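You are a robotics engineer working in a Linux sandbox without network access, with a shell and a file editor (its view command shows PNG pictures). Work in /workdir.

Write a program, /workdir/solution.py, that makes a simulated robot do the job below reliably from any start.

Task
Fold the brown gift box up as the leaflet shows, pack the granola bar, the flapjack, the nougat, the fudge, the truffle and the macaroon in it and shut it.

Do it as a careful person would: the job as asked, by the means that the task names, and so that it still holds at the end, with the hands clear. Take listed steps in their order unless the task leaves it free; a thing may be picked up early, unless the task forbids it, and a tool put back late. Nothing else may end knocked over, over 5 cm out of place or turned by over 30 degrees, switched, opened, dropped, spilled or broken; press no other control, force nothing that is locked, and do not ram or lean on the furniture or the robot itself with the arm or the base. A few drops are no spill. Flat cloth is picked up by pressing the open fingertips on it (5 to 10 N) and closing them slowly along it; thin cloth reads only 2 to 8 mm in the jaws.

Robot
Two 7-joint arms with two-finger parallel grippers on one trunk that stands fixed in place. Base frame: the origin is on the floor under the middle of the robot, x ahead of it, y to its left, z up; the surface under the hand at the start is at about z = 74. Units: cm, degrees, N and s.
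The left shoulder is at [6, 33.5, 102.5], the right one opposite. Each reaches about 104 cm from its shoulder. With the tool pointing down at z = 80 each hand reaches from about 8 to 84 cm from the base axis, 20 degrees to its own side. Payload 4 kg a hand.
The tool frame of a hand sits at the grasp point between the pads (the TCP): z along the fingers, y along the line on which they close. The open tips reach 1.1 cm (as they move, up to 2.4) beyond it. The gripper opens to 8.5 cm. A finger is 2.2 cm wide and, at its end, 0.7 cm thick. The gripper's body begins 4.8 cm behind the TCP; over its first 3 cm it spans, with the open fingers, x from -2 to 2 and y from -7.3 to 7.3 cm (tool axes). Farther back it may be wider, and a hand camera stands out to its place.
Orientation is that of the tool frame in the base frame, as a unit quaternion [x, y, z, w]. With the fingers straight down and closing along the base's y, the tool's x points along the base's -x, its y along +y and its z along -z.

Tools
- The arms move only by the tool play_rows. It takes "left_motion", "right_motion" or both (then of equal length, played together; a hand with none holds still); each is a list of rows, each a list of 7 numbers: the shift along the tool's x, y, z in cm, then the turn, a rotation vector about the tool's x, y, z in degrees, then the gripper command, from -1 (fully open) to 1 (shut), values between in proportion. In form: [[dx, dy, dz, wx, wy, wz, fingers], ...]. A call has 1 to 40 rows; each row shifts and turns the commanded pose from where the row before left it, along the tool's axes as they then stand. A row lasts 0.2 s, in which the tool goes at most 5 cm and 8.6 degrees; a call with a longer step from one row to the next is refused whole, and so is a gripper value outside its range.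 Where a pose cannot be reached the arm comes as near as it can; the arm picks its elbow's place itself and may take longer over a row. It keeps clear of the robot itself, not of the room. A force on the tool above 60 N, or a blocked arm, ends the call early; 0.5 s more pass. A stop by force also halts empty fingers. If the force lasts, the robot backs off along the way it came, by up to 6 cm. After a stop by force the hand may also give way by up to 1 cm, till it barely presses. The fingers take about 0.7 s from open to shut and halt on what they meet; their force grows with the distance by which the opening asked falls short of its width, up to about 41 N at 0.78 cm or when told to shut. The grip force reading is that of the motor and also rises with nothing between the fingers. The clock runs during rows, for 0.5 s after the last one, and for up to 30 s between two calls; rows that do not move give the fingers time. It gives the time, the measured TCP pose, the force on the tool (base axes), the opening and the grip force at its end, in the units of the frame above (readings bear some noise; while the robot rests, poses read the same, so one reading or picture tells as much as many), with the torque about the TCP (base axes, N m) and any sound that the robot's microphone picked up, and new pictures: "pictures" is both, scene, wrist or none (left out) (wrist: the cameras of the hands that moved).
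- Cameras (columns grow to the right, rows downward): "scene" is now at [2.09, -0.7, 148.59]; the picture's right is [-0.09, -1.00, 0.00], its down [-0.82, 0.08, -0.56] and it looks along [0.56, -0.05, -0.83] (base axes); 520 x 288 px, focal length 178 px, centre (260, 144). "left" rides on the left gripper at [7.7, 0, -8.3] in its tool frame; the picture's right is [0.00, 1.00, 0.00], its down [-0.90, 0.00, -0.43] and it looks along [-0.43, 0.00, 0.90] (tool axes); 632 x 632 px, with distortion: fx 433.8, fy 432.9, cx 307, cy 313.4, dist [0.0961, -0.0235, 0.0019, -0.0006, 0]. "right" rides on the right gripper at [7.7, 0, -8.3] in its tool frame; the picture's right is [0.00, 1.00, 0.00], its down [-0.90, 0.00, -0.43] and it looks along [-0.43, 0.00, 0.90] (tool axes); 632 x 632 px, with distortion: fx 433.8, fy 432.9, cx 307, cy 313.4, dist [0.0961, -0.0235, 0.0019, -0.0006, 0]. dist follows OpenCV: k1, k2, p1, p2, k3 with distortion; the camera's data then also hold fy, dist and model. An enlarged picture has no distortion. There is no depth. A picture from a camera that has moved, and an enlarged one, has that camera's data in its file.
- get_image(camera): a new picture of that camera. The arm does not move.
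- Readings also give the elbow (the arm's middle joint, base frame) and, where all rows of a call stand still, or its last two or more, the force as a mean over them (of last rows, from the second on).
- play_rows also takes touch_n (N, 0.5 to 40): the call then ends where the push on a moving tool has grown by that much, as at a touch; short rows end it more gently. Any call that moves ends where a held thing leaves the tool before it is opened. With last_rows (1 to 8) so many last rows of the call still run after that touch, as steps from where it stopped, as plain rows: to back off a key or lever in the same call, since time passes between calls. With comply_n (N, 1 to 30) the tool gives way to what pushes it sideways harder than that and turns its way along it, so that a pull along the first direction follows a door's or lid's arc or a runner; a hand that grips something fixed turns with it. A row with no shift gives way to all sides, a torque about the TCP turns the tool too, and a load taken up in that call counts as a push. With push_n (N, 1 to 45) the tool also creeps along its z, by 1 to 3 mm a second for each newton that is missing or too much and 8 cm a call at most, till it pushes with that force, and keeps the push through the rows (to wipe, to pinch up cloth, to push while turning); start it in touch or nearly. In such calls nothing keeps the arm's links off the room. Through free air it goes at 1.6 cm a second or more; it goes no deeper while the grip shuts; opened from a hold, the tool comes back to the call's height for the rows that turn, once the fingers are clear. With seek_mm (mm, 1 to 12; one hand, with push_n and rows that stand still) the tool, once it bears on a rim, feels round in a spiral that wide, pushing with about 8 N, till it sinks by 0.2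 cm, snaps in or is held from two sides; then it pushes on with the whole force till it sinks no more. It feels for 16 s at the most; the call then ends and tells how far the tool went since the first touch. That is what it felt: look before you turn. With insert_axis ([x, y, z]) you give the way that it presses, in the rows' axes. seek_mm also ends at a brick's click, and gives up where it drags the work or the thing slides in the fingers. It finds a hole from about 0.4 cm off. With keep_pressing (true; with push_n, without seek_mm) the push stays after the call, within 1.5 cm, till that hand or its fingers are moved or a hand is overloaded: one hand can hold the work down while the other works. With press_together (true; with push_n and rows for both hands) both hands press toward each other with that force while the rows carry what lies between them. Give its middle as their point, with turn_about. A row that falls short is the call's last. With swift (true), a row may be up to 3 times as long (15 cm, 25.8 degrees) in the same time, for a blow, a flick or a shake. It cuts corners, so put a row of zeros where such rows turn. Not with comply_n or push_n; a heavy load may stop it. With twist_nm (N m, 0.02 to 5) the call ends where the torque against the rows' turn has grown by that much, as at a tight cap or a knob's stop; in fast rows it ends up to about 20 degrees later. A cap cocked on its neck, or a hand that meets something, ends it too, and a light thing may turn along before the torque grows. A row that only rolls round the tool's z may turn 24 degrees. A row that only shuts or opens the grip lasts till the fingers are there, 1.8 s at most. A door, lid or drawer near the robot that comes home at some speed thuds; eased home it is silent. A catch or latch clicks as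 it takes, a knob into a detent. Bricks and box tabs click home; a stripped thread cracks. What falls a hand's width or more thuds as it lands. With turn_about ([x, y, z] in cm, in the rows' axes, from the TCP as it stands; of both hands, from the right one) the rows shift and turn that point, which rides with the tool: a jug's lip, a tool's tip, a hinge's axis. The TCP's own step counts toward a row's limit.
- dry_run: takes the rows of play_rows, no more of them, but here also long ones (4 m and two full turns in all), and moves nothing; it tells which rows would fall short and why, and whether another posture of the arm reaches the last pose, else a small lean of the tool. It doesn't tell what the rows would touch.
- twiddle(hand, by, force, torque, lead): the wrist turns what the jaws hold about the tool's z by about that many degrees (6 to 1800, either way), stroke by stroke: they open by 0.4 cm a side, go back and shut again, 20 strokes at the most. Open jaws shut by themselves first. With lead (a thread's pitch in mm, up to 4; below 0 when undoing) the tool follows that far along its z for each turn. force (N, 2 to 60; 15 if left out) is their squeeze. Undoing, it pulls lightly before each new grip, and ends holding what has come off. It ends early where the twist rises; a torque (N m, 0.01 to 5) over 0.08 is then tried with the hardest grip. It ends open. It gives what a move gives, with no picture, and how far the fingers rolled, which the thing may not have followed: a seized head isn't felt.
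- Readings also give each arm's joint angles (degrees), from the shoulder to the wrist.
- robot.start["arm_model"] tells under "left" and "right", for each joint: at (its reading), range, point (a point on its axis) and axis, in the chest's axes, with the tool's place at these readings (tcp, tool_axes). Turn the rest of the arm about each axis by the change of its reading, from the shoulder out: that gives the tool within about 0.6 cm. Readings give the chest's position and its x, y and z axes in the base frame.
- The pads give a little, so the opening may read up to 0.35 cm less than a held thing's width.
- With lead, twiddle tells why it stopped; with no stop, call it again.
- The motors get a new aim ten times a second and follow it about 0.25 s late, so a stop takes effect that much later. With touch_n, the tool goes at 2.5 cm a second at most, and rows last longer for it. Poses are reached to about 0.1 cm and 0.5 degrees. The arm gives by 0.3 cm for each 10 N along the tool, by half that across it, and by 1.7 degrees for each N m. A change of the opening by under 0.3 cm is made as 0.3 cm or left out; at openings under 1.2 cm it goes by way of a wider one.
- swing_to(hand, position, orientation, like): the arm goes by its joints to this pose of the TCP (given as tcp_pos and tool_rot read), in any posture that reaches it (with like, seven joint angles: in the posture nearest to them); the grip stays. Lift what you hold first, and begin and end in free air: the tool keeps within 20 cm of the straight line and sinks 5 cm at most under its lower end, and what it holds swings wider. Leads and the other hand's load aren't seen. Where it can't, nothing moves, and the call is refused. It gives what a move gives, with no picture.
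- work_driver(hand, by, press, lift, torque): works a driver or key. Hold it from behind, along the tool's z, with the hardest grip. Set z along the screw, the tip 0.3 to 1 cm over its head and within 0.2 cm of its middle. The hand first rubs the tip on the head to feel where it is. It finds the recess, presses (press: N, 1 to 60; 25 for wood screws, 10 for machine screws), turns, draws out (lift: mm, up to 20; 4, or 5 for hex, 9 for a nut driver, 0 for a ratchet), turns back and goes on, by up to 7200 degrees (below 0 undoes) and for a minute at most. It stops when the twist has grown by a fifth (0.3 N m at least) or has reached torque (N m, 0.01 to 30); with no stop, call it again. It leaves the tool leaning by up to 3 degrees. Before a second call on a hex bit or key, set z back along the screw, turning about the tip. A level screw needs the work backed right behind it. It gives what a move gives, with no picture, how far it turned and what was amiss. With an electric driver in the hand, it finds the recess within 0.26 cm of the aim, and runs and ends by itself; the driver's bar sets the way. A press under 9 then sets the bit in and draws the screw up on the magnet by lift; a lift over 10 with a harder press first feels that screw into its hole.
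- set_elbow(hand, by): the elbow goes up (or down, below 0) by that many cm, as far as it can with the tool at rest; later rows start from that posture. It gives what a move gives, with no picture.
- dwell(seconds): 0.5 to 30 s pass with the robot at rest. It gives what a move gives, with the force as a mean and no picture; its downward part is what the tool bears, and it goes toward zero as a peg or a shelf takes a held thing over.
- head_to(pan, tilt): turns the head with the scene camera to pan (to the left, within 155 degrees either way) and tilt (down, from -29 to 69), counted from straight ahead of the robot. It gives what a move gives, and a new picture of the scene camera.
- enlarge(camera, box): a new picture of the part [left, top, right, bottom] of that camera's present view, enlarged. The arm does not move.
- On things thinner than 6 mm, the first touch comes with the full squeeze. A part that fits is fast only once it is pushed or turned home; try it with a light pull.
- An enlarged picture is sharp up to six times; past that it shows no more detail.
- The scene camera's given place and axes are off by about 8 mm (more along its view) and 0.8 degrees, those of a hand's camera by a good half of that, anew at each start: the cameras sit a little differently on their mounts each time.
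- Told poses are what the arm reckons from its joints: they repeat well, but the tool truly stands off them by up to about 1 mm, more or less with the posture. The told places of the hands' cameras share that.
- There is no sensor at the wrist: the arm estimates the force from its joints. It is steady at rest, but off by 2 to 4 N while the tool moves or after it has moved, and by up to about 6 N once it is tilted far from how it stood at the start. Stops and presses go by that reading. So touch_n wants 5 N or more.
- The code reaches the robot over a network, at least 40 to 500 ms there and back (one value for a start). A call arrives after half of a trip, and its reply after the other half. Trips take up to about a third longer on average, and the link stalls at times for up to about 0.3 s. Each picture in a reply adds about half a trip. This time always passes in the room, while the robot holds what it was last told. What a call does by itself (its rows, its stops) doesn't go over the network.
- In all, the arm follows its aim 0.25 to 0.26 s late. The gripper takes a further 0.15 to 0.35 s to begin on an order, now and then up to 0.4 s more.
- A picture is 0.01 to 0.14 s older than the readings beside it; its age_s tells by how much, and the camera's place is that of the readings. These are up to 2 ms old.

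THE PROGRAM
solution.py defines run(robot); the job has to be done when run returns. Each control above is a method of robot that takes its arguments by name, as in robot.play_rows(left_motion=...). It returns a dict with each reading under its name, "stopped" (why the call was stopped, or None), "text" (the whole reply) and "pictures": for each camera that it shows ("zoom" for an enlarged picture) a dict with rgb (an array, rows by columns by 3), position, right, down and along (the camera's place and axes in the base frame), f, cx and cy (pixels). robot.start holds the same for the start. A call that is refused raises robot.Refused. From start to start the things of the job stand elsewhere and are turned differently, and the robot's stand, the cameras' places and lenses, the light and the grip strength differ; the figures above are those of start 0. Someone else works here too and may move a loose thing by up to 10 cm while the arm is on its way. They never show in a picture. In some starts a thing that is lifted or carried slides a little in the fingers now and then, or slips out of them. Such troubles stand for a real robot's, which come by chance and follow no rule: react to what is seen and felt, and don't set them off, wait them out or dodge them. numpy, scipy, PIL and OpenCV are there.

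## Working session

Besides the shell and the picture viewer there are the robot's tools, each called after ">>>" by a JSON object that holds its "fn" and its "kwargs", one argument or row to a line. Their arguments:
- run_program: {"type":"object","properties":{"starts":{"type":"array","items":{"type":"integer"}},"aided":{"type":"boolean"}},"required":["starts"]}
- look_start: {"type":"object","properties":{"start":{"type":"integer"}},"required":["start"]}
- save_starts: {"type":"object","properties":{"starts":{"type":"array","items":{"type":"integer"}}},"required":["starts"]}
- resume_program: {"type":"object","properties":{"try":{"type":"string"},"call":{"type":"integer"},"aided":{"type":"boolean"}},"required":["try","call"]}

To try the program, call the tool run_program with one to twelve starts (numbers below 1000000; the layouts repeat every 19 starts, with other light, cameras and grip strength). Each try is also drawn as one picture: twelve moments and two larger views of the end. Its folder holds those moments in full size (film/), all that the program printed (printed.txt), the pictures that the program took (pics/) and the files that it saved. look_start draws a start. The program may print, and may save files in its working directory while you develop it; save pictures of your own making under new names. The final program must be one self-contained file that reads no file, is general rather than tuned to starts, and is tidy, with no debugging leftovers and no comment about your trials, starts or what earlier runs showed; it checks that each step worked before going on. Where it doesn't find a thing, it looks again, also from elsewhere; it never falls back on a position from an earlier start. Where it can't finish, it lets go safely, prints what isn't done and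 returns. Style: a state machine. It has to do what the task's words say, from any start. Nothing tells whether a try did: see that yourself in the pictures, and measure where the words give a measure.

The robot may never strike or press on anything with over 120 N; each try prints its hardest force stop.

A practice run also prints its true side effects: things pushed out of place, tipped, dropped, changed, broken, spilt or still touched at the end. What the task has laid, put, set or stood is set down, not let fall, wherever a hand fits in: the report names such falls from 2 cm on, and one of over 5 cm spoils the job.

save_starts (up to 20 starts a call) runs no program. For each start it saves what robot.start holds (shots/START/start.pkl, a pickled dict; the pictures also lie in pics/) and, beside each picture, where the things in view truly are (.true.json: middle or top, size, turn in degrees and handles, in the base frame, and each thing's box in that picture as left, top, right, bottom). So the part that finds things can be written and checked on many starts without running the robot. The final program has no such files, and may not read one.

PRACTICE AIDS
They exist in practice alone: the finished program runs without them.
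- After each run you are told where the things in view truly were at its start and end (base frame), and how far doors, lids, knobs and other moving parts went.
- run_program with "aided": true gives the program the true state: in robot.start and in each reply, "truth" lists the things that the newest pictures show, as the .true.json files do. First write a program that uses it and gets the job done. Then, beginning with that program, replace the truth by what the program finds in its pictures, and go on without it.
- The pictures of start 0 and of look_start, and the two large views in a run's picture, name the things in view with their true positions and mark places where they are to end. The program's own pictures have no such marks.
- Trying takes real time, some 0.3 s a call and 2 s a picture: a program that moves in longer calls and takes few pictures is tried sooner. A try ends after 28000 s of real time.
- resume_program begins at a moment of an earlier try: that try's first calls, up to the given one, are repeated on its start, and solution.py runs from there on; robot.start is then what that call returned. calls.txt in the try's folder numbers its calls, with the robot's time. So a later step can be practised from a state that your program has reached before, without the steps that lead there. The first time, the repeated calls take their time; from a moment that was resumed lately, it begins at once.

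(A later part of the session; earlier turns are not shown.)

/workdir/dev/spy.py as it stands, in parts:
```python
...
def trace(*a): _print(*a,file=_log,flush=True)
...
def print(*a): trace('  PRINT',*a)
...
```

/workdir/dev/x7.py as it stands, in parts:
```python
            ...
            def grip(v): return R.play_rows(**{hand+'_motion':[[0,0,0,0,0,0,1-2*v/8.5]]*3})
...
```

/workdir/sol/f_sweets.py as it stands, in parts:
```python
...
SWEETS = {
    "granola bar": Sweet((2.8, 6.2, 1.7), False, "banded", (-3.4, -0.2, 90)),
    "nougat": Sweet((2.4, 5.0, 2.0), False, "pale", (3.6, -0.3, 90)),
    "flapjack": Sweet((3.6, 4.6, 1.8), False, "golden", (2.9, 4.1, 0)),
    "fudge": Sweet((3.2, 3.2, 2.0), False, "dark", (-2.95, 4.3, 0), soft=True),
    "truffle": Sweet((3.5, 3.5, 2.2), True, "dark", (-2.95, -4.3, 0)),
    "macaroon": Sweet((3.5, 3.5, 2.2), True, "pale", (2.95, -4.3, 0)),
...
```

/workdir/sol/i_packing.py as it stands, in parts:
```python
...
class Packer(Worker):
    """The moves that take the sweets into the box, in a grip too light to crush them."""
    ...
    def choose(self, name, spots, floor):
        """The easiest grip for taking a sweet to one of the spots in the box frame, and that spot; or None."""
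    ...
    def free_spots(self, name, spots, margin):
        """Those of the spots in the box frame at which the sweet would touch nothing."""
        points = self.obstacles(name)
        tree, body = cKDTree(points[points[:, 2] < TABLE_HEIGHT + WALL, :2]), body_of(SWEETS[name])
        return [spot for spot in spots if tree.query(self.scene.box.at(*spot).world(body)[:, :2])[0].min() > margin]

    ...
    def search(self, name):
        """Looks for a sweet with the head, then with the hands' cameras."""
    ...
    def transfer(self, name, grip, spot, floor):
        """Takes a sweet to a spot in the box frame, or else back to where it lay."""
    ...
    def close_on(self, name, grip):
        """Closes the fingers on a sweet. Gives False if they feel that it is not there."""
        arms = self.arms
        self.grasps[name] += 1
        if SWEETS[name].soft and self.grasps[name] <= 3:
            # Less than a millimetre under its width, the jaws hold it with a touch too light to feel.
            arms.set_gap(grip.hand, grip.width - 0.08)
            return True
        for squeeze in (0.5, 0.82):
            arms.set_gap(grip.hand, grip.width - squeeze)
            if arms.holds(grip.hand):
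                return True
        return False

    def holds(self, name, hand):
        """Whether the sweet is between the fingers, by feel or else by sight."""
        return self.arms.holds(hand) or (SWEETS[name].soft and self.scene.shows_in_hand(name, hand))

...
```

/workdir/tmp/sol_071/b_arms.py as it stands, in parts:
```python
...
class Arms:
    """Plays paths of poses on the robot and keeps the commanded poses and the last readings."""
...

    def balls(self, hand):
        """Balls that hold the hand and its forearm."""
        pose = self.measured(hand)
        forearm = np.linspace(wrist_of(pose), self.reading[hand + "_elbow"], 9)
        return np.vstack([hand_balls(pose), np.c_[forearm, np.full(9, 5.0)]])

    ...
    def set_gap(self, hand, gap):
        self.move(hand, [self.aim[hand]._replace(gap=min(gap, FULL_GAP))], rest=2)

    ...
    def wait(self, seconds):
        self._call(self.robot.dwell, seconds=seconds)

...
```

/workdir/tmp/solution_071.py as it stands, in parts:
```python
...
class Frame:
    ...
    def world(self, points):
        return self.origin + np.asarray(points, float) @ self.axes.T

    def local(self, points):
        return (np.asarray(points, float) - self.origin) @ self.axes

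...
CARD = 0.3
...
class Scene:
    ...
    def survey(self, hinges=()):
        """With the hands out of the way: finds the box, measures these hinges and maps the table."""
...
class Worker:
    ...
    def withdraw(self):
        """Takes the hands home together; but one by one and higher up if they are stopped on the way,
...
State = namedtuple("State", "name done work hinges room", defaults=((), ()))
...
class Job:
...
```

>>> {"fn": "resume_program", "kwargs": {
  "try": "072_start140",
  "call": 353,
  "aided": false
}}

```text
start 140: the program ran to its end; ended at 698 s after 12 calls; force stops 0; side effects: gift truffle is still touched; picture: runs/081_start140/film.png
truly, at the start (base frame, cm): brown gift box middle [43.5, -13.4, 74.1], turned 21.0 degrees; granola bar middle [61.6, 13.8, 74.8], turned 173.0 degrees; brown gift box inside top [43.4, -13.2, 74.3], turned 21.0 degrees; flapjack middle [70.0, 8.1, 74.9], turned -94.0 degrees; nougat middle [67.0, -21.7, 75.0], turned -147.0 degrees; fudge middle [72.2, -28.0, 75.0], turned 168.0 degrees; truffle middle [67.6, -40.1, 75.1], turned -121.0 degrees; macaroon middle [60.4, -5.7, 75.1], turned 63.0 degrees; brown gift box right lid wing middle [45.2, 9.8, 74.1], turned to 0.0 degrees (shut 90.0, open 0.0); brown gift box right back ear middle [49.9, 0.4, 74.1], turned to 0.0 degrees (shut 90.0, open 0.0); brown gift box inner wall middle [49.3, -28.3, 74.1], turned to 0.0 degrees (shut 90.0, open 0.0); brown gift box wall top middle [48.3, -25.8, 74.1], turned to -0.0 degrees (shut 90.0, open 0.0); brown gift box front wall middle [47.3, -23.2, 74.1], turned to -0.0 degrees (shut 90.0, open 0.0); brown gift box lid middle [36.0, 5.8, 74.1], turned to -0.0 degrees (shut 90.0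, open 0.0); brown gift box left front ear middle [37.1, -27.4, 74.1], turned to -0.0 degrees (shut 90.0, open 0.0); brown gift box back wall middle [39.6, -3.5, 74.1], turned to -0.0 degrees (shut 90.0, open 0.0)
truly, at the end (base frame, cm): brown gift box middle [43.8, -15.0, 74.1], turned 0.0 degrees; granola bar middle [40.4, -15.2, 75.1], turned 90.0 degrees; brown gift box inside top [43.8, -14.8, 74.3], turned 0.0 degrees; flapjack middle [46.8, -10.9, 75.2], turned -180.0 degrees; nougat middle [47.2, -15.3, 75.3], turned -90.0 degrees; fudge middle [40.6, -10.7, 75.3], turned -89.0 degrees; truffle middle [67.6, -40.1, 77.8], turned -121.0 degrees; macaroon middle [60.4, -5.7, 75.1], turned 63.0 degrees; brown gift box wall top middle [43.8, -22.9, 79.0], turned to 83.9 degrees (shut 90.0, open 0.0); brown gift box right side middle [52.5, -15.0, 76.6], turned to 88.9 degrees (shut 90.0, open 0.0); brown gift box inner wall middle [43.8, -22.5, 76.7], turned to 95.2 degrees (shut 90.0, open 0.0); brown gift box lid flap middle [43.8, 8.5, 88.3], turned to 68.7 degrees (shut 90.0, open 0.0); gift box leaflet middle [88.4, -13.6, 87.3], turned -86.0 degrees; brown gift box lid middle [43.8, 3.0, 81.8], turned to 0.1 degrees (shut 90.0, open 0.0); brown gift box right lid wing middle [51.9, 2.1, 83.4], turned to 93.5 degrees (shut 90.0, open 0.0); brown gift box left lid wing middle [35.7, 2.1, 83.4], turned to 92.5 degrees (shut 90.0, open 0.0)
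truly, parts that move: brown gift box right lid wing turns from 90 (shut) to 0 (open) degrees: 0 at the start, 0 to 93.5 on the way, 93.5 at the end; brown gift box right back ear turns from 90 (shut) to 0 (open) degrees: 0 at the start, 0 to 0 on the way, 0 at the end; brown gift box inner wall turns from 90 (shut) to 0 (open) degrees: 0 at the start, 0 to 95.2 on the way, 95.2 at the end; brown gift box wall top turns from 90 (shut) to 0 (open) degrees: -0 at the start, -0 to 83.9 on the way, 83.9 at the end; brown gift box front wall turns from 90 (shut) to 0 (open) degrees: -0 at the start, -0 to -0 on the way, -0 at the end; brown gift box lid turns from 90 (shut) to 0 (open) degrees: -0 at the start, -0 to 0.1 on the way, 0.1 at the end; brown gift box left front ear turns from 90 (shut) to 0 (open) degrees: -0 at the start, -0 to -0 on the way, -0 at the end; brown gift box back wall turns from 90 (shut) to 0 (open) degrees: -0 at the start, -0 to -0 on the way, -0 at the end
78.84 3.31/0.1 fz0.0
78.6 3.31/0.1 fz0.3 | 78.36 3.31/0.0 fz1.5 | 78.11 3.31/0.1 fz2.2 | 77.9 3.31/0.2 fz2.7 | 77.64 3.31/0.1 fz1.7 | 77.56 3.35/0.6 fz3.5 | 77.32 3.31/5.7 fz4.6 | 77.28 3.31/6.8 fz8.4
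77.23 3.31/6.1 fz8.0
79.96 3.31/5.6 fz-0.4
```

```bash
cd /workdir && cp tmp/solution_071.py solution.py
```

```text
(no output)
```

```bash
cd /workdir; cat dev/x9.py dev/x10.py dev/gs9.py dev/mk; ls runs/070_start74; head -30 runs/070_start74/grips.txt
```

```text
def prepare():
    old=JOB.states; f=open('grips.txt','w'); rng=np.random.default_rng(2); rec=[]
    def share(name,hand):
        sc=JOB.scene; view,pose=sc.hand_view(hand),JOB.arms.measured(hand)
        patch=view.project(tip_of(pose)-0.65*pose.rot[:,2]+0.8*BALL)
        return [round(float(v),2) for v in (read_at(sc.things_in(view)&shade_mask(view,'dark'),patch).mean(),np.median(read_at(view.red,patch)),np.median(read_at(view.light,patch)))]
    close=Packer.close_on
    def close_on(self,name,grip):
        t=SPY.t; ok=close(self,name,grip); r=self.arms.reading
        rec.append([name,grip.hand,round(r[grip.hand+'_opening']-self.arms.aim[grip.hand].gap,2),r[grip.hand+'_finger_force'],round(SPY.t-t,1),bool(r['stopped'])])
        return ok
    Packer.close_on=close_on
    def loop():
        sc,pk=JOB.scene,JOB.packer; name='fudge'; SPY.sweet=name; seen=[]
        def holds(self,name,hand):
            s=share(name,hand); seen.append(s); return self.arms.holds(hand) or s[0]>.4
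        h0=Packer.holds; Packer.holds=holds; fresh=True; empty=[]
        for i in range(24):
            try:
                if fresh: pk.withdraw(); sc.survey(); pk.search(name)
                fresh=True; pk.grasps.clear()
                if i%6==5: spots=[np.add(SWEETS[name].slot,(0,0,t)) for t in range(0,360,90)]; floor=CARD
                else:
                    free=pk.free_spots(name,[(x,y,0) for x in (17,19,21,23) for y in range(-14,12,3)],3); floor=0
                    spots=[np.add(free[rng.integers(len(free))],(0,0,t+rng.uniform(-20,20))) for t in range(0,360,90)]
                plan=pk.choose(name,spots,floor)
                if not plan: trace('noplan'); continue
                pk.transfer(name,*plan,floor)
                k=SPY.fresh.get(name); rec[-1].append(k and round(float(np.linalg.norm(sc.box.local(k['centre'])[:2]-plan[1][:2])),1))
                if floor:
                    g=plan[0]; JOB.arms.move(g.hand,JOB.arms.route(g.hand,raised(g.pose(sc.box.at(*np.add(plan[1],(2,-8,0))),CARD),1.2),6)); empty.append(share(name,g.hand))
            except Setback as e: trace(i,e); rec.append(str(e))
        Packer.holds=h0
        _print(json.dumps([rec,seen,empty]),file=f,flush=True); rec.clear()
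    JOB.states=lambda: [old()[0],State('loop',lambda:JOB.tries['loop'],loop),*[s for s in old() if s.name in('truffle','granola bar')],State('end',lambda:JOB.tries['end'],lambda:_print(json.dumps([rec,[],[]]),file=f,flush=True))]
    Job.TRIES=3; Job.better_place=lambda *a:None
    cv2.imwrite=lambda *a:None

def prepare():
    old=JOB.states; f=open('grips.txt','w'); rng=np.random.default_rng(2); rec=[]
    def share(name,hand):
        sc=JOB.scene; view,pose=sc.hand_view(hand),JOB.arms.measured(hand)
        patch=view.project(tip_of(pose)-0.65*pose.rot[:,2]+0.8*BALL)
        return [round(float(v),2) for v in (read_at(sc.things_in(view)&shade_mask(view,'dark'),patch).mean(),np.median(read_at(view.red,patch)),np.median(read_at(view.light,patch)))]
    close=Packer.close_on; obst=Packer.obstacles
    ring=[(x,y,z) for x in np.linspace(-8.6,8.6,18) for y in np.linspace(-8.2,8.2,17) for z in (1.5,3,4.8) if abs(x)>8.5 or abs(y)>8.1]
    Packer.obstacles=lambda self,name: np.vstack([obst(self,name),self.scene.box.world(ring)])
    def close_on(self,name,grip):
        t=SPY.t; ok=close(self,name,grip); r=self.arms.reading
        rec.append([name,grip.hand,round(r[grip.hand+'_opening']-self.arms.aim[grip.hand].gap,2),r[grip.hand+'_finger_force'],round(SPY.t-t,1),bool(r['stopped'])])
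        return ok
    Packer.close_on=close_on
    def loop():
        sc,pk=JOB.scene,JOB.packer; name='truffle'; SPY.sweet=name; seen=[]
        def holds(self,name,hand):
            s=share(name,hand); seen.append(s); return self.arms.holds(hand) or s[0]>.4
        h0=Packer.holds; Packer.holds=holds; fresh=True; empty=[]
        for i in range(20):
            try:
                if fresh: pk.withdraw(); sc.survey(); pk.search(name)
                fresh=True; pk.grasps.clear()
                if i%2==1: spots=[np.add(SWEETS[name].slot,(0,0,t)) for t in range(0,360,90)]; floor=CARD
                else:
                    free=pk.free_spots(name,[(x,y,0) for x in (17,19,21,23) for y in range(-14,12,3)],3); floor=0
                    spots=[np.add(free[rng.integers(len(free))],(0,0,t+rng.uniform(-20,20))) for t in range(0,360,90)]
                plan=pk.choose(name,spots,floor)
                if not plan: trace('noplan'); continue
                was=SPY.fresh.get(name); pk.transfer(name,*plan,floor)
                k=SPY.fresh.get(name); rec[-1].append(k and round(float(np.linalg.norm(sc.box.local(k['centre'])[:2]-plan[1][:2])),1))
                if floor:
                    g=plan[0]; JOB.arms.move(g.hand,JOB.arms.route(g.hand,raised(g.pose(sc.box.at(*np.add(plan[1],(2,-8,0))),CARD),1.2),6)); empty.append(share(name,g.hand))
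            except Setback as e: k=SPY.fresh.get(name); trace(i,e); rec.append(str(e)[:10]+(f" d{np.linalg.norm(np.subtract(k['centre'],was['centre'])):.1f} t{k['tilt']} L{plan[0].lean}" if k and was else ''))
        Packer.holds=h0
        _print(json.dumps([rec,seen,empty]),file=f,flush=True); rec.clear()
    JOB.states=lambda: [old()[0],State('loop',lambda:JOB.tries['loop'],loop),*[s for s in old() if s.name in('fudge',)],State('end',lambda:JOB.tries['end'],lambda:_print(json.dumps([rec,[],[]]),file=f,flush=True))]
    Job.TRIES=3; Job.better_place=lambda *a:None
    cv2.imwrite=lambda *a:None
import sys,glob,json,numpy as np
for f in sorted(glob.glob(f'runs/{sys.argv[1]}*/grips.txt')):
    print(f)
    for l in open(f):
        o,seen,empty=json.loads(l); m=np.median([x[4] for x in o if not isinstance(x,str)] or [0])
        print(' ',*[f'[{x[:30]}]' if isinstance(x,str) else (x[0][:3] if not seen else '')+f"{x[1][0]}{x[2]*100:.0f}/{x[3]:.0f}"+('T' if x[4]>m+.65 else '')+'S'*x[5]+(f'!{x[6]}' if len(x)>6 and (x[6] is None or x[6]>.5) else '') for x in o])
        if seen: print('   held min',np.min(seen,0),'max',np.max(seen,0),'empty',empty and np.max(empty,0))
#!/usr/bin/env python3
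# mk            -> sol + spy ; mk final -> sol only ; mk RUNDIR CALL STATE [extra.py] -> resumable ; mk extra.py
import sys,glob,pickle,py_compile,os
os.chdir('/workdir'); a=sys.argv[1:]
s=''.join(open(f).read() for f in sorted(glob.glob('sol/*.py')))
if a!=['final']:
    s+=open('dev/spy.py').read()
    if a and not a[0].endswith('.py'):
        s+='RESUME='+repr(pickle.dumps((pickle.load(open(f'runs/{a[0]}/snap.pkl','rb'))[int(a[1])],a[2])))+'\n'; a=a[3:]
    for f in a: s+=open(f).read()
open('solution.py','w').write(s); py_compile.compile('solution.py',doraise=True)
calls.txt
film
film.png
grips.txt
log.txt
moves.txt
pics
printed.txt
snap.pkl
solution.py
views.pkl
[[["truffle", "right", 0.02, 0.1, 1.7, false], "the box ha d12.3 t0 L0", ["truffle", "right", 0.02, 1.1, 1.8, false, 0.1], ["truffle", "right", 0.02, 0.5, 1.6, false, 0.3], ["truffle", "right", 0.02, 0.0, 1.7, false], "it slipped d3.3 t0 L0", ["truffle", "right", 0.02, 0.1, 1.6, false, 0.2], ["truffle", "right", 0.05, 1.0, 1.7, false, 0.2], ["truffle", "right", 0.02, 0.3, 1.6, false, 0.2], ["truffle", "right", -0.01, 0.6, 1.6, false, 0.2], ["truffle", "right", 0.02, 0.4, 1.7, false, 0.0], ["truffle", "right", 0.02, 0.8, 1.6, false, 0.2], ["truffle", "right", 0.02, 0.9, 1.6, false, 0.4], ["truffle", "right", 0.02, 0.5, 1.7, false, 0.2], ["truffle", "right", 0.02, 1.7, 1.7, false, 0.1], ["truffle", "right", 0.05, 1.1, 1.6, false, 0.1], ["truffle", "right", 0.05, 0.0, 1.6, false], "it slipped d0.1 t0 L0", ["truffle", "right", 0.02, 0.1, 1.6, false, 0.2], ["truffle", "right", 0.02, 0.1, 1.8, false], "it slipped d0.1 t0 L0", ["truffle", "right", 0.05, 0.0, 1.5, false, 0.2], ["truffle", "right", -0.01, 0.0, 1.7, false], "it slipped d0.1 t0 L0", ["truffle", "right", -0.01, 0.0, 1.5, false, 0.2]], [[0.0, -0.0, -0.39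], [0.76, 0.31, -1.45], [1.0, 0.31, -1.62], [0.0, 0.16, -1.05], [0.0, 0.16, -0.98], [1.0, 0.31, -1.85], [0.87, 0.31, -1.54], [1.0, 0.32, -1.8], [0.74, 0.31, -1.55], [1.0, 0.31, -1.73], [0.87, 0.31, -1.54], [1.0, 0.33, -1.82], [0.82, 0.31, -1.63], [1.0, 0.3, -1.61], [0.96, 0.32, -1.51], [0.0, 0.0, -0.66], [0.0, 0.0, -0.49], [0.81, 0.31, -1.49], [0.0, 0.01, -0.76], [0.0, 0.0, -0.72], [0.9, 0.32, -1.46], [0.0, 0.01, -0.59], [0.0, 0.0, -0.57], [0.92, 0.31, -1.67]], [[0.0, 0.16, -1.02], [0.0, 0.16, -0.98], [0.0, 0.16, -0.9], [0.0, 0.17, -1.07], [0.0, 0.16, -1.04], [0.0, 0.16, -1.01], [0.0, 0.16, -0.99], [0.0, 0.16, -0.93], [0.0, 0.16, -0.96]]]
[[["fudge", "right", 0.04, 0.3, 1.8, false]], [], []]
```

```bash
cd /workdir && cat sol/k_job.py; grep -n "def shows_in_hand" -A22 sol/g_eyes.py
```

```text
# ---------------------------------------------------------------------------------- the job

State = namedtuple("State", "name done work hinges room", defaults=((), ()))

# Where fingers come down beside the card, in the box frame: x from, x to, y from, y to.
BESIDE_SIDE = {"far": (13.5, 17.6, -8, 0), "near": (-17.6, -13.5, -8, 0)}
BESIDE_WING = {"far": (12.2, 16.3, 17.8, 25.8), "near": (-16.3, -12.2, 17.8, 25.8)}
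BEFORE_FRONT, BEHIND_LID = (-4.5, 4.5, -26, -8), (-4.5, 4.5, 28, 38)


class Job:
    TRIES = 8

    def __init__(self, robot):
        self.robot = robot
        self.arms = Arms(robot)
        self.scene = Scene(robot, self.arms)
        self.folder = self.packer = None
        self.tries, self.finished, self.refolds = Counter(), Counter(), Counter()
        self.unlucky = []
        self.undone = ["folding", "packing", "shutting"]

    def begin(self):
        for hand in HANDS:
            start = self.arms.aim[hand]
            inside = np.clip(start.pos[1], -25, 45)
            with suppress(Setback):
                self.arms.move(hand, [shifted(start, Y * (inside - start.pos[1]))._replace(gap=0.0)])
            self.arms.swing_home(hand)
        self.scene.find_box()
        self.equip()
        self.scene.survey()

    def equip(self):
        self.folder, self.packer = Folder(self.arms, self.scene), Packer(self.arms, self.scene)

    def states(self):
        """The states in the leaflet's order."""
        folder, scene = self.folder, self.scene

        def stands(least, *names):
            return lambda: all(scene.angles[name] >= least for name in names)

        def crease(name, enough, least, fold, room):
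            """A panel that springs back too far is folded again and farther, up to two times."""
            def done():
                return scene.angles[name] >= (enough if self.refolds[name] < 2 else least)

            def work():
                self.refolds[name] += scene.angles[name] > least - 15
                fold(min(self.refolds[name], 2))
            return State(name, done, work, [name], [room])

        def ears(row):
            names = {end: f"{end} {row} ear" for end in ("near", "far")}
            return State(row + " ears", stands(70, *names.values()),
                         lambda: folder.fold_ears(row, [end for end in names if scene.angles[names[end]] < 70]),
                         list(names.values()))

        return [
            State("cameras", lambda: self.finished["cameras"], self.calibrate),
            *[crease(end + " side", 83, 79, lambda again, end=end: folder.fold_side(end, 3 * again), BESIDE_SIDE[end])
              for end in ENDS],
            ears("back"),
            ears("front"),
            State("front crease", stands(12, "front wall"), folder.lift_front, ["front wall"], [BEFORE_FRONT]),
            State("front wall", stands(80, "front wall"), folder.roll_front, ["front wall", "inner wall", "front wall"],
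                  [BEFORE_FRONT]),
            State("tabs", lambda: self.arms.clicks >= 2, folder.latch_front),
            State("back crease", stands(4, "back wall"), lambda: folder.lift_back_wall("far"), ["back wall"],
                  [BESIDE_WING["far"]]),
            State("back wall", stands(22, "back wall"), lambda: folder.raise_back_wall(0.5), ["back wall"], [BEHIND_LID]),
            State("lid laid back", lambda: scene.angles["back wall"] < 20, folder.lay_lid_back, ["back wall"]),
            *[crease(end + " wing", 88, 84, lambda again, end=end: folder.fold_wing(end, 3 * again), BESIDE_WING[end])
              for end in ENDS],
            crease("flap", 61, 55, lambda again: folder.fold_flap(7 * again), BEHIND_LID),
            State("lid up", stands(28, "back wall"), lambda: folder.raise_back_wall(5), ["back wall"], [BEHIND_LID]),
            *[State(name, lambda name=name: name in scene.packed, lambda name=name: self.packer.pack(name))
              for name in SWEETS],
            State("contents", lambda: self.finished["contents"], self.packer.count_contents),
            State("lid shut", lambda: scene.angles["back wall"] + scene.angles["lid"] > 173, folder.shut,
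                  ["back wall", "lid"], [BEFORE_FRONT]),
        ]

    def calibrate(self):
        """Learns how the three cameras sit, from views of the flat blank with the hands turned all ways."""
        scene, folder = self.scene, self.folder
        views = [scene.zoom(scene.box.world(scene.box_points()), 2)]
        for hand, y in ((folder.front, -9), (folder.back, 23)):
            for camera in (Y, X, -Y):
                folder.go(hand, folder.pose((3 * camera[0], y, 13), FULL_GAP, camera))
                self.arms.wait(0.5)
                views.append(scene.hand_view(hand))
            folder.withdraw()
        box, worst = calibrate(views, scene.box, scene.angles)
        if worst > 0.25:
            for camera in scene.cameras.values():
                camera.mount = np.zeros(6)
            raise Setback("the cameras' views of the blank do not agree")
        scene.box = box

    def awkwardness(self, box, rooms, later=()):
        """What speaks against a place of the box for work that needs room now, and other room later."""
        scene = self.scene
        x, y, yaw = box.place
        cost = 0.02 * abs(y + 6 * box.side) + 0.03 * (x - scene.near_edge) + 0.05 * abs(yaw) + max(0, abs(yaw) - 8)
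        cost += max(0, scene.right_edge + (33 if box.side > 0 else 50) - y)
        for hand, spot in ((self.folder.front, (16, -4, 3)), (self.folder.front, (4, 3, 12)), (self.folder.back, (10, 3, 9))):
            cost += out_of_reach(hand, box.pose(spot), 2)
        cost += sum(max(0, 3 - np.linalg.norm(box.origin - place.origin)) for place in self.unlucky)
        things = box.local(np.vstack([scene.leaflet[::14], *scene.clutter]))[::3, :2]
        points = scene.box_points()
        outline = np.column_stack([points.min(axis=0), points.max(axis=0)])[:2].ravel()
        for weight, areas in ((0.5, [outline]), (4, rooms), (0.7, later)):
            for x0, x1, y0, y1 in areas:
                inside = np.minimum(things - (x0, y0), (x1, y1) - things).min(axis=1)
                overhang = scene.near_edge - 1.4 - box.world([(x0, y0, 0), (x0, y1, 0)])[:, 0].min()
                cramp = max(out_of_reach(HANDS[int(pose.pos[1] < 0)], pose, 1.5)
                            for pose in (box.pose(((x0 + x1) / 2, y, 0)) for y in (y0, y0 + 4)))
                cost += weight * (max([0, *(inside + 0.5)]) + max(0, overhang) + cramp)
        return cost

    def better_place(self, rooms, later):
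        """A place to which the box should be slid before the work goes on, or None."""
        box = self.scene.box
        now = self.awkwardness(box, rooms)
        if now < 1.5:
            return None
        places = [Frame(self.scene.near_edge + x, y, 0, box.side) for x in sweep(14, 25, 0.5) for y in sweep(-20, 24, 2)]
        best = min(places, key=lambda place: 0.03 * np.linalg.norm(place.origin - box.origin)
                   + sum(self.awkwardness(place.moved((by, 0, 0)), rooms, later) for by in (-0.5, 0.5)))
        return best if now > self.awkwardness(best, rooms) + 0.8 else None

    def attempt(self, state):
        """Runs a state's work once, then withdraws and looks at what came of it."""
        self.tries[state.name] += 1
        try:
            state.work()
            self.finished[state.name] += 1
        except Setback as setback:
            print(f"{state.name}: {setback}")
        self.folder.withdraw()
        # A tray that was tipped by holding its lid down drops back.
        if self.scene.angles["base"]:
            self.scene.angles.update({"base": 0.0, "back wall": 5.0})
        self.scene.survey(state.hinges)
        # Work that keeps failing at one place of the box is tried at another.
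        if state.room and self.tries[state.name] % 4 == 0:
            self.unlucky.append(self.scene.box)

    def step_through(self, states):
        """Runs the first state that is not done, till all are or one has used up its tries."""
        passed = set()
        while True:
            pending = [state for state in states if state.name not in passed or state.name in self.scene.unpacked()]
            self.undone = [state.name for state in pending]
            if not pending:
                return
            state = pending[0]
            if state.done():
                passed.add(state.name)
                self.unlucky.clear()
                continue
            if self.tries[state.name] >= self.TRIES:
                raise Setback(f"{state.name} does not succeed")
            later = {room for other in pending for room in other.room}
            making_room = "room for " + state.name
            place = not self.scene.packed and self.tries[making_room] < self.TRIES and self.better_place(state.room, later)
            self.attempt(State(making_room, None, lambda: self.folder.slide(place)) if place else state)

    def run(self):
        try:
            self.begin()
            self.step_through(self.states())
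            print("The box is folded, packed and shut.")
        except Setback as setback:
            print(f"Stopping, since {setback}. Not done: {', '.join(self.undone)}.")


def run(robot):
    Job(robot).run()
125:    def shows_in_hand(self, name, hand):
126-        view, pose = self.hand_view(hand), self.arms.measured(hand)
127-        patch = view.project(tip_of(pose) - 0.65 * pose.rot[:, 2] + 0.8 * BALL)
128-        return read_at(self.things_in(view) & shade_mask(view, SWEETS[name].shade), patch).mean() > 0.4
129-
130-    def check_packed(self, view):
131-        """Brings the places of the packed sweets up to date. Gives the names of those that do not show."""
132-        things, missing = self.things_in(view), []
133-        for name, spot in self.packed.items():
134-            place, score = fit_sweet(view, SWEETS[name], things, self.box.at(*spot), 1.5)
135-            if score > 0.5:
136-                self.packed[name] = self.box.spot_of(place)
137-            elif score < 0.1:
138-                missing.append(name)
139-        return missing
140-
141-    def box_in(self, view, margin):
142-        outline = view.silhouette(self.box, solids_of(fold_up(self.angles)))
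143-        return grown(outline, margin * view.pixels_per_cm(self.box.origin))
144-
145-    def things_in(self, view, margin=0.4):
146-        """The pixels that show neither the table nor, up to a margin round the box, its card."""
147-        box = self.box_in(view, margin)
```

```bash
cd /workdir && python - <<'P'
import glob,json,numpy as np
for run in ('070','069'):
  for f in sorted(glob.glob(f'runs/{run}*/grips.txt')):
    try: o=json.loads(open(f).readline())[0]
    except Exception as e: continue
    out=[]
    for i,x in enumerate(o):
        if isinstance(x,str): continue
        bad=i+1<len(o) and isinstance(o[i+1],str) and len(x)==6
        out.append(f"{x[3]}"+(f"[{o[i+1][11:26] if run=='070' else 'X'}]" if bad else ''))
    print(f[5:-10],*out)
P
cat dev/spy.py | head -90
```

```text
070_start113 0.3[d0.1 t0 L-10] 0.0[d0.0 t0 L-10] 0.1[d0.7 t0 L-10] 0.1[d0.0 t0 L-10] 0.9 0.8 1.2 0.9 0.5 1.2 0.8 0.1[d0.1 t0 L0] 0.0[d0.1 t0 L0] 0.3 1.6 0.3[d3.6 t0 L0] 0.1[d1.5 t0 L0] 0.1[d1.6 t0 L0] 0.1[d0.1 t0 L0] 1.0
070_start117 0.8 1.4 0.0[d0.0 t0 L0] 0.0 0.1[d0.1 t0 L0] 0.0 0.0[d0.0 t0 L0] 0.0 0.1[d0.1 t0 L0] 0.1 0.1[d0.1 t0 L0] 0.0 0.1[d0.0 t0 L0] 0.1 0.0[d0.0 t0 L0] 0.0 0.1[d0.1 t0 L0] 0.0 0.1[d0.0 t0 L0] 0.1
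070_start74 0.1[d12.3 t0 L0] 1.1 0.5 0.0[d3.3 t0 L0] 0.1 1.0 0.3 0.6 0.4 0.8 0.9 0.5 1.7 1.1 0.0[d0.1 t0 L0] 0.1 0.1[d0.1 t0 L0] 0.0 0.0[d0.1 t0 L0] 0.0
070_start81 0.8 0.6 0.9 0.1[d6.9 t0 L0] 0.4 0.1[d0.0 t0 L0] 0.0[d2.8 t0 L0] 0.4 0.6 0.1[d6.9 t0 L0] 1.5 1.5 1.1 0.6 0.8 0.5 0.5 0.3[d1.4 t0 L0] 1.0 1.8
070_start83 0.8 0.0[d0.0 t0 L0] 0.3 0.0[d2.1 t0 L0] 0.0[d0.8 t0 L0] 0.1[d0.1 t0 L0] 1.0 0.6 0.1[d0.1 t0 L0] 0.0 0.1[d0.7 t0 L0] 0.6 0.0[d0.1 t0 L0] 0.1 0.1[d0.1 t0 L0] 0.1 0.0[d0.0 t0 L0] 0.1 0.1[d0.0 t0 L0] 0.1
070_start86 0.4 0.1[d4.2 t0 L0] 0.1 0.6 0.1[d1.1 t0 L0] 1.0 0.7 0.0[d0.1 t0 L0] 0.1[d0.9 t0 L0] 0.6 0.2[d0.1 t0 L0] 0.0 0.0[d0.1 t0 L0] 0.0 0.0[d0.1 t0 L0] 0.2 0.0[d0.1 t0 L0] 0.1 0.0[d0.1 t0 L0] 0.1
069_start113 1.2 0.8 0.7 0.4 0.8 0.7 1.1 1.7 1.6 0.7 0.6 1.4 1.3 1.2 1.0 1.2 0.6 0.8 0.9 2.0 1.2 1.6 0.4
069_start117 0.7 1.2 0.8 0.9 1.2 0.5 1.6 1.0 2.2 1.4 0.9[X] 1.0 0.9 1.0 0.8[X]
069_start74 1.6 1.5 0.8 0.8 0.9 0.8 1.3 1.6 0.8 0.3 1.8 1.3 0.8 1.0 1.2 0.9 1.3 0.9 1.4 1.2 1.4 0.8 1.5 0.1
069_start75 0.5 0.8 0.5 0.9 0.6 1.6 1.4 1.0 1.0 1.4 1.8 1.2 0.7 1.6 1.2 0.3 1.6 1.6 0.8 1.3 2.1 2.0 0.9
069_start76 1.2 1.3 1.2 1.2 1.1 0.6 1.7 1.6 1.3 1.1 1.3 1.3 1.6 1.3 0.9 1.3 0.8 0.8 1.5 0.9 1.0 1.2 1.3 0.6
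069_start77 1.0 1.7 1.4 1.8 0.9 0.7 1.2 0.3 1.6 1.0 0.8 1.7 1.5 1.0 1.1 0.9 0.8 1.7 1.4 1.4 0.8 1.3 0.8 1.9
069_start78 0.6 0.5 0.8 0.4 0.6 1.5 2.0 1.2 1.8 0.5 1.1 1.8 1.2 1.4 0.4 1.8 0.9 1.0[X] 0.9 0.9 0.8 1.4 2.0 1.4
069_start80 1.2 1.0 1.2 0.9 1.0 1.5 1.1 1.2 0.7 0.6 1.0 1.5 1.3 0.4 1.2 1.2 1.0 1.1 0.6 0.9 0.5 1.4 1.0 1.1

# ---- development aid
import json, time, pickle, traceback
np.set_printoptions(precision=2,suppress=True,linewidth=200)
_log=open('log.txt','w'); _calls=open('moves.txt','w')
def trace(*a): _print(*a,file=_log,flush=True)
_print=print
def print(*a): trace('  PRINT',*a)
PIV={'right side':(8.65,0),'left side':(-8.65,0),'front wall':(0,-8.15),'back wall':(0,8.15)}
FLATP={'lid':((0,12.95),(0,20.63)),'lid flap':((0,28.26),(0,30.23)),'inner wall':((0,-13.65),(0,-16.02)),'wall top':((0,-12.95),(0,-13.33)),'right lid wing':((8.2,20.63),(10.05,20.92)),'left lid wing':((-8.2,20.63),(-10.05,20.92)),
 'right front ear':((11.12,-7.84),(11.06,-10.76)),'left front ear':((-11.12,-7.84),(-11.06,-10.76)),'right back ear':((11.12,7.8),(11.04,10.51)),'left back ear':((-11.12,7.8),(-11.04,10.51))}
def true_frame(fresh):
    k=fresh.get('inside'); A=[];W=[]
    if k: A=[(0,0.16)]; W=[k['top'][:2]]
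    k=k or fresh['brown gift box']
    for n,v in fresh.items():
        if n in PIV: A.append(PIV[n]); W.append(v['pivot'][:2])
        if n in FLATP and v['centre'][2]<74.5 and v['pivot'][2]<74.5: A+=FLATP[n]; W+=[v['pivot'][:2],v['centre'][:2]]
    A=np.array(A)@[1,1j]; W=np.array(W)@[1,1j]
    r=((W-W.mean())*np.conj(A-A.mean())).sum()+33*np.exp(1j*np.radians(k['yaw'])); r/=abs(r); c=W.mean()-r*A.mean(); yaw=np.degrees(np.angle(r))
    return Frame(c.real,c.imag,yaw,1) if abs(yaw)<90 else Frame(c.real,c.imag,wrap(yaw+180),-1)

KNOWN=('time_s','left_','right_','chest','head pan','left joints allow','right joints allow','stops so far','hardest press','picture','truth')
def short(n): return ''.join(w[0] for w in n.split())+('g' if 'wing' in n else '')
def aim_after(h,k):
    pos,rot,_=JOB.arms.aim[h]
    for r in k.get(h+'_motion',()): pos=pos+rot@r[:3]; rot=rot@rotation(r[3:6])
    return pos
_fit=fit_sweet
def fit_sweet(view,sweet,things,guess,reach):
    p,sc=_fit(view,sweet,things,guess,reach); who=traceback.extract_stack()[-2].name
    if sc<dict(pick_up=.7,check_packed=.4,find_stray=9).get(who,-9): trace(f'   {who} {[n for n in SWEETS if SWEETS[n] is sweet][0]} {sc:.2f}',wrap(p.place-guess.place).round(1))
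    return p,sc
class Spy:
    def __init__(s,robot):
        s._r=robot; s.start=robot.start; s.Refused=robot.Refused; s.fresh={}; s.n=0; s.t=0; s.rec=[]; s._note(robot.start)
    def _note(s,r):
        t=r.get('truth'); s.t=r.get('time_s',s.t)
        if t: s.fresh={k['name'].replace('brown gift box ',''):k for k in (t['things'] if isinstance(t,dict) else t)}
    def __getattr__(s,name):
        def f(**k):
            r=getattr(s._r,name)(**k); s.n+=1; s._note(r)
            for p in (r.get('pictures') or {}).values(): p['n']=s.n
            if name in('play_rows','dwell','swing_to','set_elbow'):
                for l in r['text'].split('\n'):
                    if not l.startswith(KNOWN) and 'left the tool' not in l and not (name=='swing_to' and 'leant' not in l and 'stop' not in l): trace('   TEXT',s.n,l[:200])
                b=JOB.scene.box or TABLE
                who='/'.join(f.name for f in traceback.extract_stack()[-8:-1] if f.name not in('play','move','wait','f','<lambda>','attempt','run','g','_call','step_through','work'))
                out=[]
                for h in HANDS:
                    p=Pose(np.array(r[h+'_tcp_pos']),Rotation.from_quat(r[h+'_tool_rot']).as_matrix(),r[h+'_opening'])
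                    if tip_of(p)[2]<97: out+=[h[0],b.local(tip_of(p)).round(1),'lag',(p.pos-aim_after(h,k))@b.axes,'F',(np.array(r[h+'_wrist_force'])@b.axes).round(),r[h+'_opening'],round(r[h+'_finger_force'])]
                _print(s.n,round(s.t),who,*out,'E',round(r['right_elbow'][1]),s.ang() if not s.sweet else s.sw(s.sweet,b),'j7',[round(r[h+'_joint angles'][6]) for h in HANDS],'STOP' if r['stopped'] else '',file=_calls,flush=True)
            return r
        return f
    def true_angles(s):
        k=s.fresh.get('inside') or s.fresh.get('brown gift box')
        if not k: return {}
        m=dict(zip(('right','left')[::1 if abs(k['yaw'])<90 else -1],('far','near')))
        return {' '.join(m.get(w,w) for w in n.replace('lid wing','wing').replace('lid flap','flap').split()):v['now'] for n,v in s.fresh.items() if 'now' in v}
    def ang(s): return ' '.join(f'{short(n)}={v:.0f}' for n,v in sorted(s.true_angles().items()) if abs(v)>1.5)
    def cmp(s):
        sc=JOB.scene; ta=s.true_angles(); err=''
        if 'inside' in s.fresh or 'brown gift box' in s.fresh: err=sc.box.place-true_frame(s.fresh).place
        return f'{sc.box.place.round(1)} err {err} '+' '.join(f'{short(n)}={v:.0f}'+(f'/{ta[n]:.0f}' if n in ta else '') for n,v in sc.angles.items() if (n in ta and abs(v-ta[n])>2.5) or abs(v-s.last.get(n,0))>2.5)
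    last={}; sweet=None
    def sw(s,n,b):
        k=s.fresh.get(n)
        return f"S{b.local(k['centre']).round(1)} {wrap(k['yaw']-b.yaw):.0f} t{k['tilt']}" if k else 'S?'
def wrap_method(cls,name,after=None,before=None):
    old=getattr(cls,name)
    def g(self,*a,**k):
        if before: before(self,*a,**k)
        try: return old(self,*a,**k)
        finally:
            if after: after(self,*a,**k)
    setattr(cls,name,g)
def _view(self,picture,camera,hidden=()):
    if picture['f']<200: return
    sc=JOB.scene; name=f'v{SPY.n:03d}'
    cv2.imwrite(name+'.png',np.asarray(picture['rgb'])[...,::-1])
    SPY.rec.append(dict(n=SPY.n,who=[f.name for f in traceback.extract_stack()[-9:-2] if f.name!='g'],pic={k:v for k,v in picture.items() if k!='rgb'},mount=camera.mount,tone=camera.table_tone,hidden=hidden,box=sc.box and (*sc.box.place,sc.box.side),angles=dict(sc.angles),truth=SPY.fresh,true_angles=SPY.true_angles(),hands={h:tuple(JOB.arms.measured(h)) for h in HANDS}))
def snapshot():
    sc=JOB.scene
    pickle.dump(SPY.rec,open('views.pkl','wb'))
    SNAP[SPY.n]=dict(box=(*sc.box.place,sc.box.side),angles=dict(sc.angles),cams={k:(c.mount,c.table_tone) for k,c in sc.cameras.items()},packed=dict(sc.packed),finished=dict(JOB.finished),clicks=JOB.arms.clicks)
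    pickle.dump(SNAP,open('snap.pkl','wb'))
SNAP={}
def _surveyed(self,*a,**k):
    trace('   see',SPY.n,SPY.cmp(),'| things',len(self.clutter)); SPY.last=dict(self.angles); snapshot()
```

```bash
cd /workdir && cat dev/ed.py; python - <<'P'
import re
p='sol/i_packing.py'; s=open(p).read()
old=s[s.index("        if SWEETS[name].soft and self.grasps[name] <= 3:"):s.index("        for squeeze in (0.5, 0.82):")]
s=s.replace(old,"""        if SWEETS[name].soft and self.grasps[name] <= 4:
            return self.ease_onto(grip.hand, SWEETS[name].size[0])
""")
s=s.replace('''    def holds(self, name, hand):
        """Whether the sweet is between''','''    def ease_onto(self, hand, width):
        """Closes a little farther each time till the fingers just press: a millimetre under a width, they crush."""
        arms = self.arms
        opened = arms.aim[hand].gap
        for gap in width - np.arange(0.05, 0.5, 0.03):
            arms.set_gap(hand, gap)
            if arms.mean_squeeze(hand) > 0.5:
                return True
            arms.set_gap(hand, opened)
        return False

    def holds(self, name, hand):
        """Whether the sweet is between''')
open(p,'w').write(s)
p='sol/b_arms.py'; s=open(p).read()
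s=s.replace('''    def balls(self, hand):''','''    def mean_squeeze(self, hand):
        """The grip force, read often enough to tell a light touch from the noise."""
        forces = []
        for _ in range(4):
            self.wait(0.5)
            forces.append(self.reading[hand + "_finger_force"])
        return np.mean(forces)

    def balls(self, hand):''')
open(p,'w').write(s)
p='sol/f_sweets.py'; s=open(p).read()
s=s.replace('''"dark", (-2.95, -4.3, 0)),''','''"dark", (-2.95, -4.3, 0), soft=True),''')
open(p,'w').write(s)
P
diff -r sol tmp/sol_071
cat > dev/x11.py <<'F'

def prepare():
    old=JOB.states; f=open('grips.txt','w'); rng=np.random.default_rng(2); cur=[]
    def out(*a): _print(*a,file=f,flush=True)
    obst=Packer.obstacles; ms=Arms.mean_squeeze
    ring=[(x,y,z) for x in np.linspace(-8.6,8.6,18) for y in np.linspace(-8.2,8.2,17) for z in (1.5,3,4.8) if abs(x)>8.5 or abs(y)>8.1]
    Packer.obstacles=lambda self,name: np.vstack([obst(self,name),self.scene.box.world(ring)])
    def mean_squeeze(self,hand):
        st=bool(self.reading['stopped']); v=ms(self,hand)
        cur.append([round(float(self.aim[hand].gap),2),self.reading[hand+'_opening'],round(float(v),2),st]); return v
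    Arms.mean_squeeze=mean_squeeze
    def loop():
        sc,pk=JOB.scene,JOB.packer
        for name,n in (('truffle',16),('fudge',8)):
          SPY.sweet=name
          for i in range(n):
            cur.clear(); res='ok'; plan=was=None
            try:
                pk.withdraw(); sc.survey(); pk.search(name); pk.grasps.clear()
                if i%2==1: spots=[np.add(SWEETS[name].slot,(0,0,t)) for t in range(0,360,90)]; floor=CARD
                else:
                    free=pk.free_spots(name,[(x,y,0) for x in (17,19,21,23) for y in range(-14,12,3)],3); floor=0
                    spots=[np.add(free[rng.integers(len(free))],(0,0,t+rng.uniform(-20,20))) for t in range(0,360,90)]
                plan=pk.choose(name,spots,floor)
                if not plan: trace('noplan'); continue
                was=SPY.fresh.get(name); pk.transfer(name,*plan,floor)
                k=SPY.fresh.get(name); d=k and round(float(np.linalg.norm(sc.box.local(k['centre'])[:2]-plan[1][:2])),1)
                if d is None or d>.5 or k['tilt']: res=f"off {d} t{k and k['tilt']}"
            except Setback as e: k=SPY.fresh.get(name); trace(i,e); res=str(e)[:18]+(f" d{np.linalg.norm(np.subtract(k['centre'],was['centre'])):.1f} t{k['tilt']}" if k and was else '')
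            out(json.dumps([name,plan and plan[0].hand,plan and plan[0].lean,cur,res,SPY.n]))
    JOB.states=lambda: [old()[0],State('loop',lambda:JOB.tries['loop'],loop)]
    Job.TRIES=3; Job.better_place=lambda *a:None
    cv2.imwrite=lambda *a:None
F
cat > dev/gs11.py <<'F'
import sys,glob,json,numpy as np
for f in sorted(glob.glob(f'runs/{sys.argv[1]}*/grips.txt')):
    R=[json.loads(l) for l in open(f)]
    for name in dict.fromkeys(r[0] for r in R):
        print(f[14:-10],name[:3],*[(f"{c[-1][0]*100%100:.0f}:{c[-1][2]:.1f}"+'S'*any(x[3] for x in c)+'D'*any(abs(x[1]-x[0]-.03)>.08 for x in c) if c else '')+(f'[{res} @{k}]' if res!='ok' else '') for n,h,lean,c,res,k in R if n==name])
F
dev/mk dev/x11.py
```

```text
def sub(f,old,new):
    f='/workdir/'+f; s=open(f).read(); assert s.count(old)==1,(s.count(old),old[:60]); open(f,'w').write(s.replace(old,new))
def between(f,a,b,new):
    f='/workdir/'+f; s=open(f).read(); assert s.count(a)==1,(s.count(a),a); i=s.index(a); j=s.index(b,i+1) if b else len(s); open(f,'w').write(s[:i]+new+s[j:])
diff -r sol/b_arms.py tmp/sol_071/b_arms.py
121,128d120
<     def mean_squeeze(self, hand):
<         """The grip force, read often enough to tell a light touch from the noise."""
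<         forces = []
<         for _ in range(4):
<             self.wait(0.5)
<             forces.append(self.reading[hand + "_finger_force"])
<         return np.mean(forces)
< 
diff -r sol/f_sweets.py tmp/sol_071/f_sweets.py
11c11
<     "truffle": Sweet((3.5, 3.5, 2.2), True, "dark", (-2.95, -4.3, 0), soft=True),
---
>     "truffle": Sweet((3.5, 3.5, 2.2), True, "dark", (-2.95, -4.3, 0)),
diff -r sol/i_packing.py tmp/sol_071/i_packing.py
177,178c177,180
<         if SWEETS[name].soft and self.grasps[name] <= 4:
<             return self.ease_onto(grip.hand, SWEETS[name].size[0])
---
>         if SWEETS[name].soft and self.grasps[name] <= 3:
>             # Less than a millimetre under its width, the jaws hold it with a touch too light to feel.
>             arms.set_gap(grip.hand, grip.width - 0.08)
>             return True
183,193d184
<         return False
< 
<     def ease_onto(self, hand, width):
<         """Closes a little farther each time till the fingers just press: a millimetre under a width, they crush."""
<         arms = self.arms
<         opened = arms.aim[hand].gap
<         for gap in width - np.arange(0.05, 0.5, 0.03):
<             arms.set_gap(hand, gap)
<             if arms.mean_squeeze(hand) > 0.5:
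<                 return True
<             arms.set_gap(hand, opened)
```

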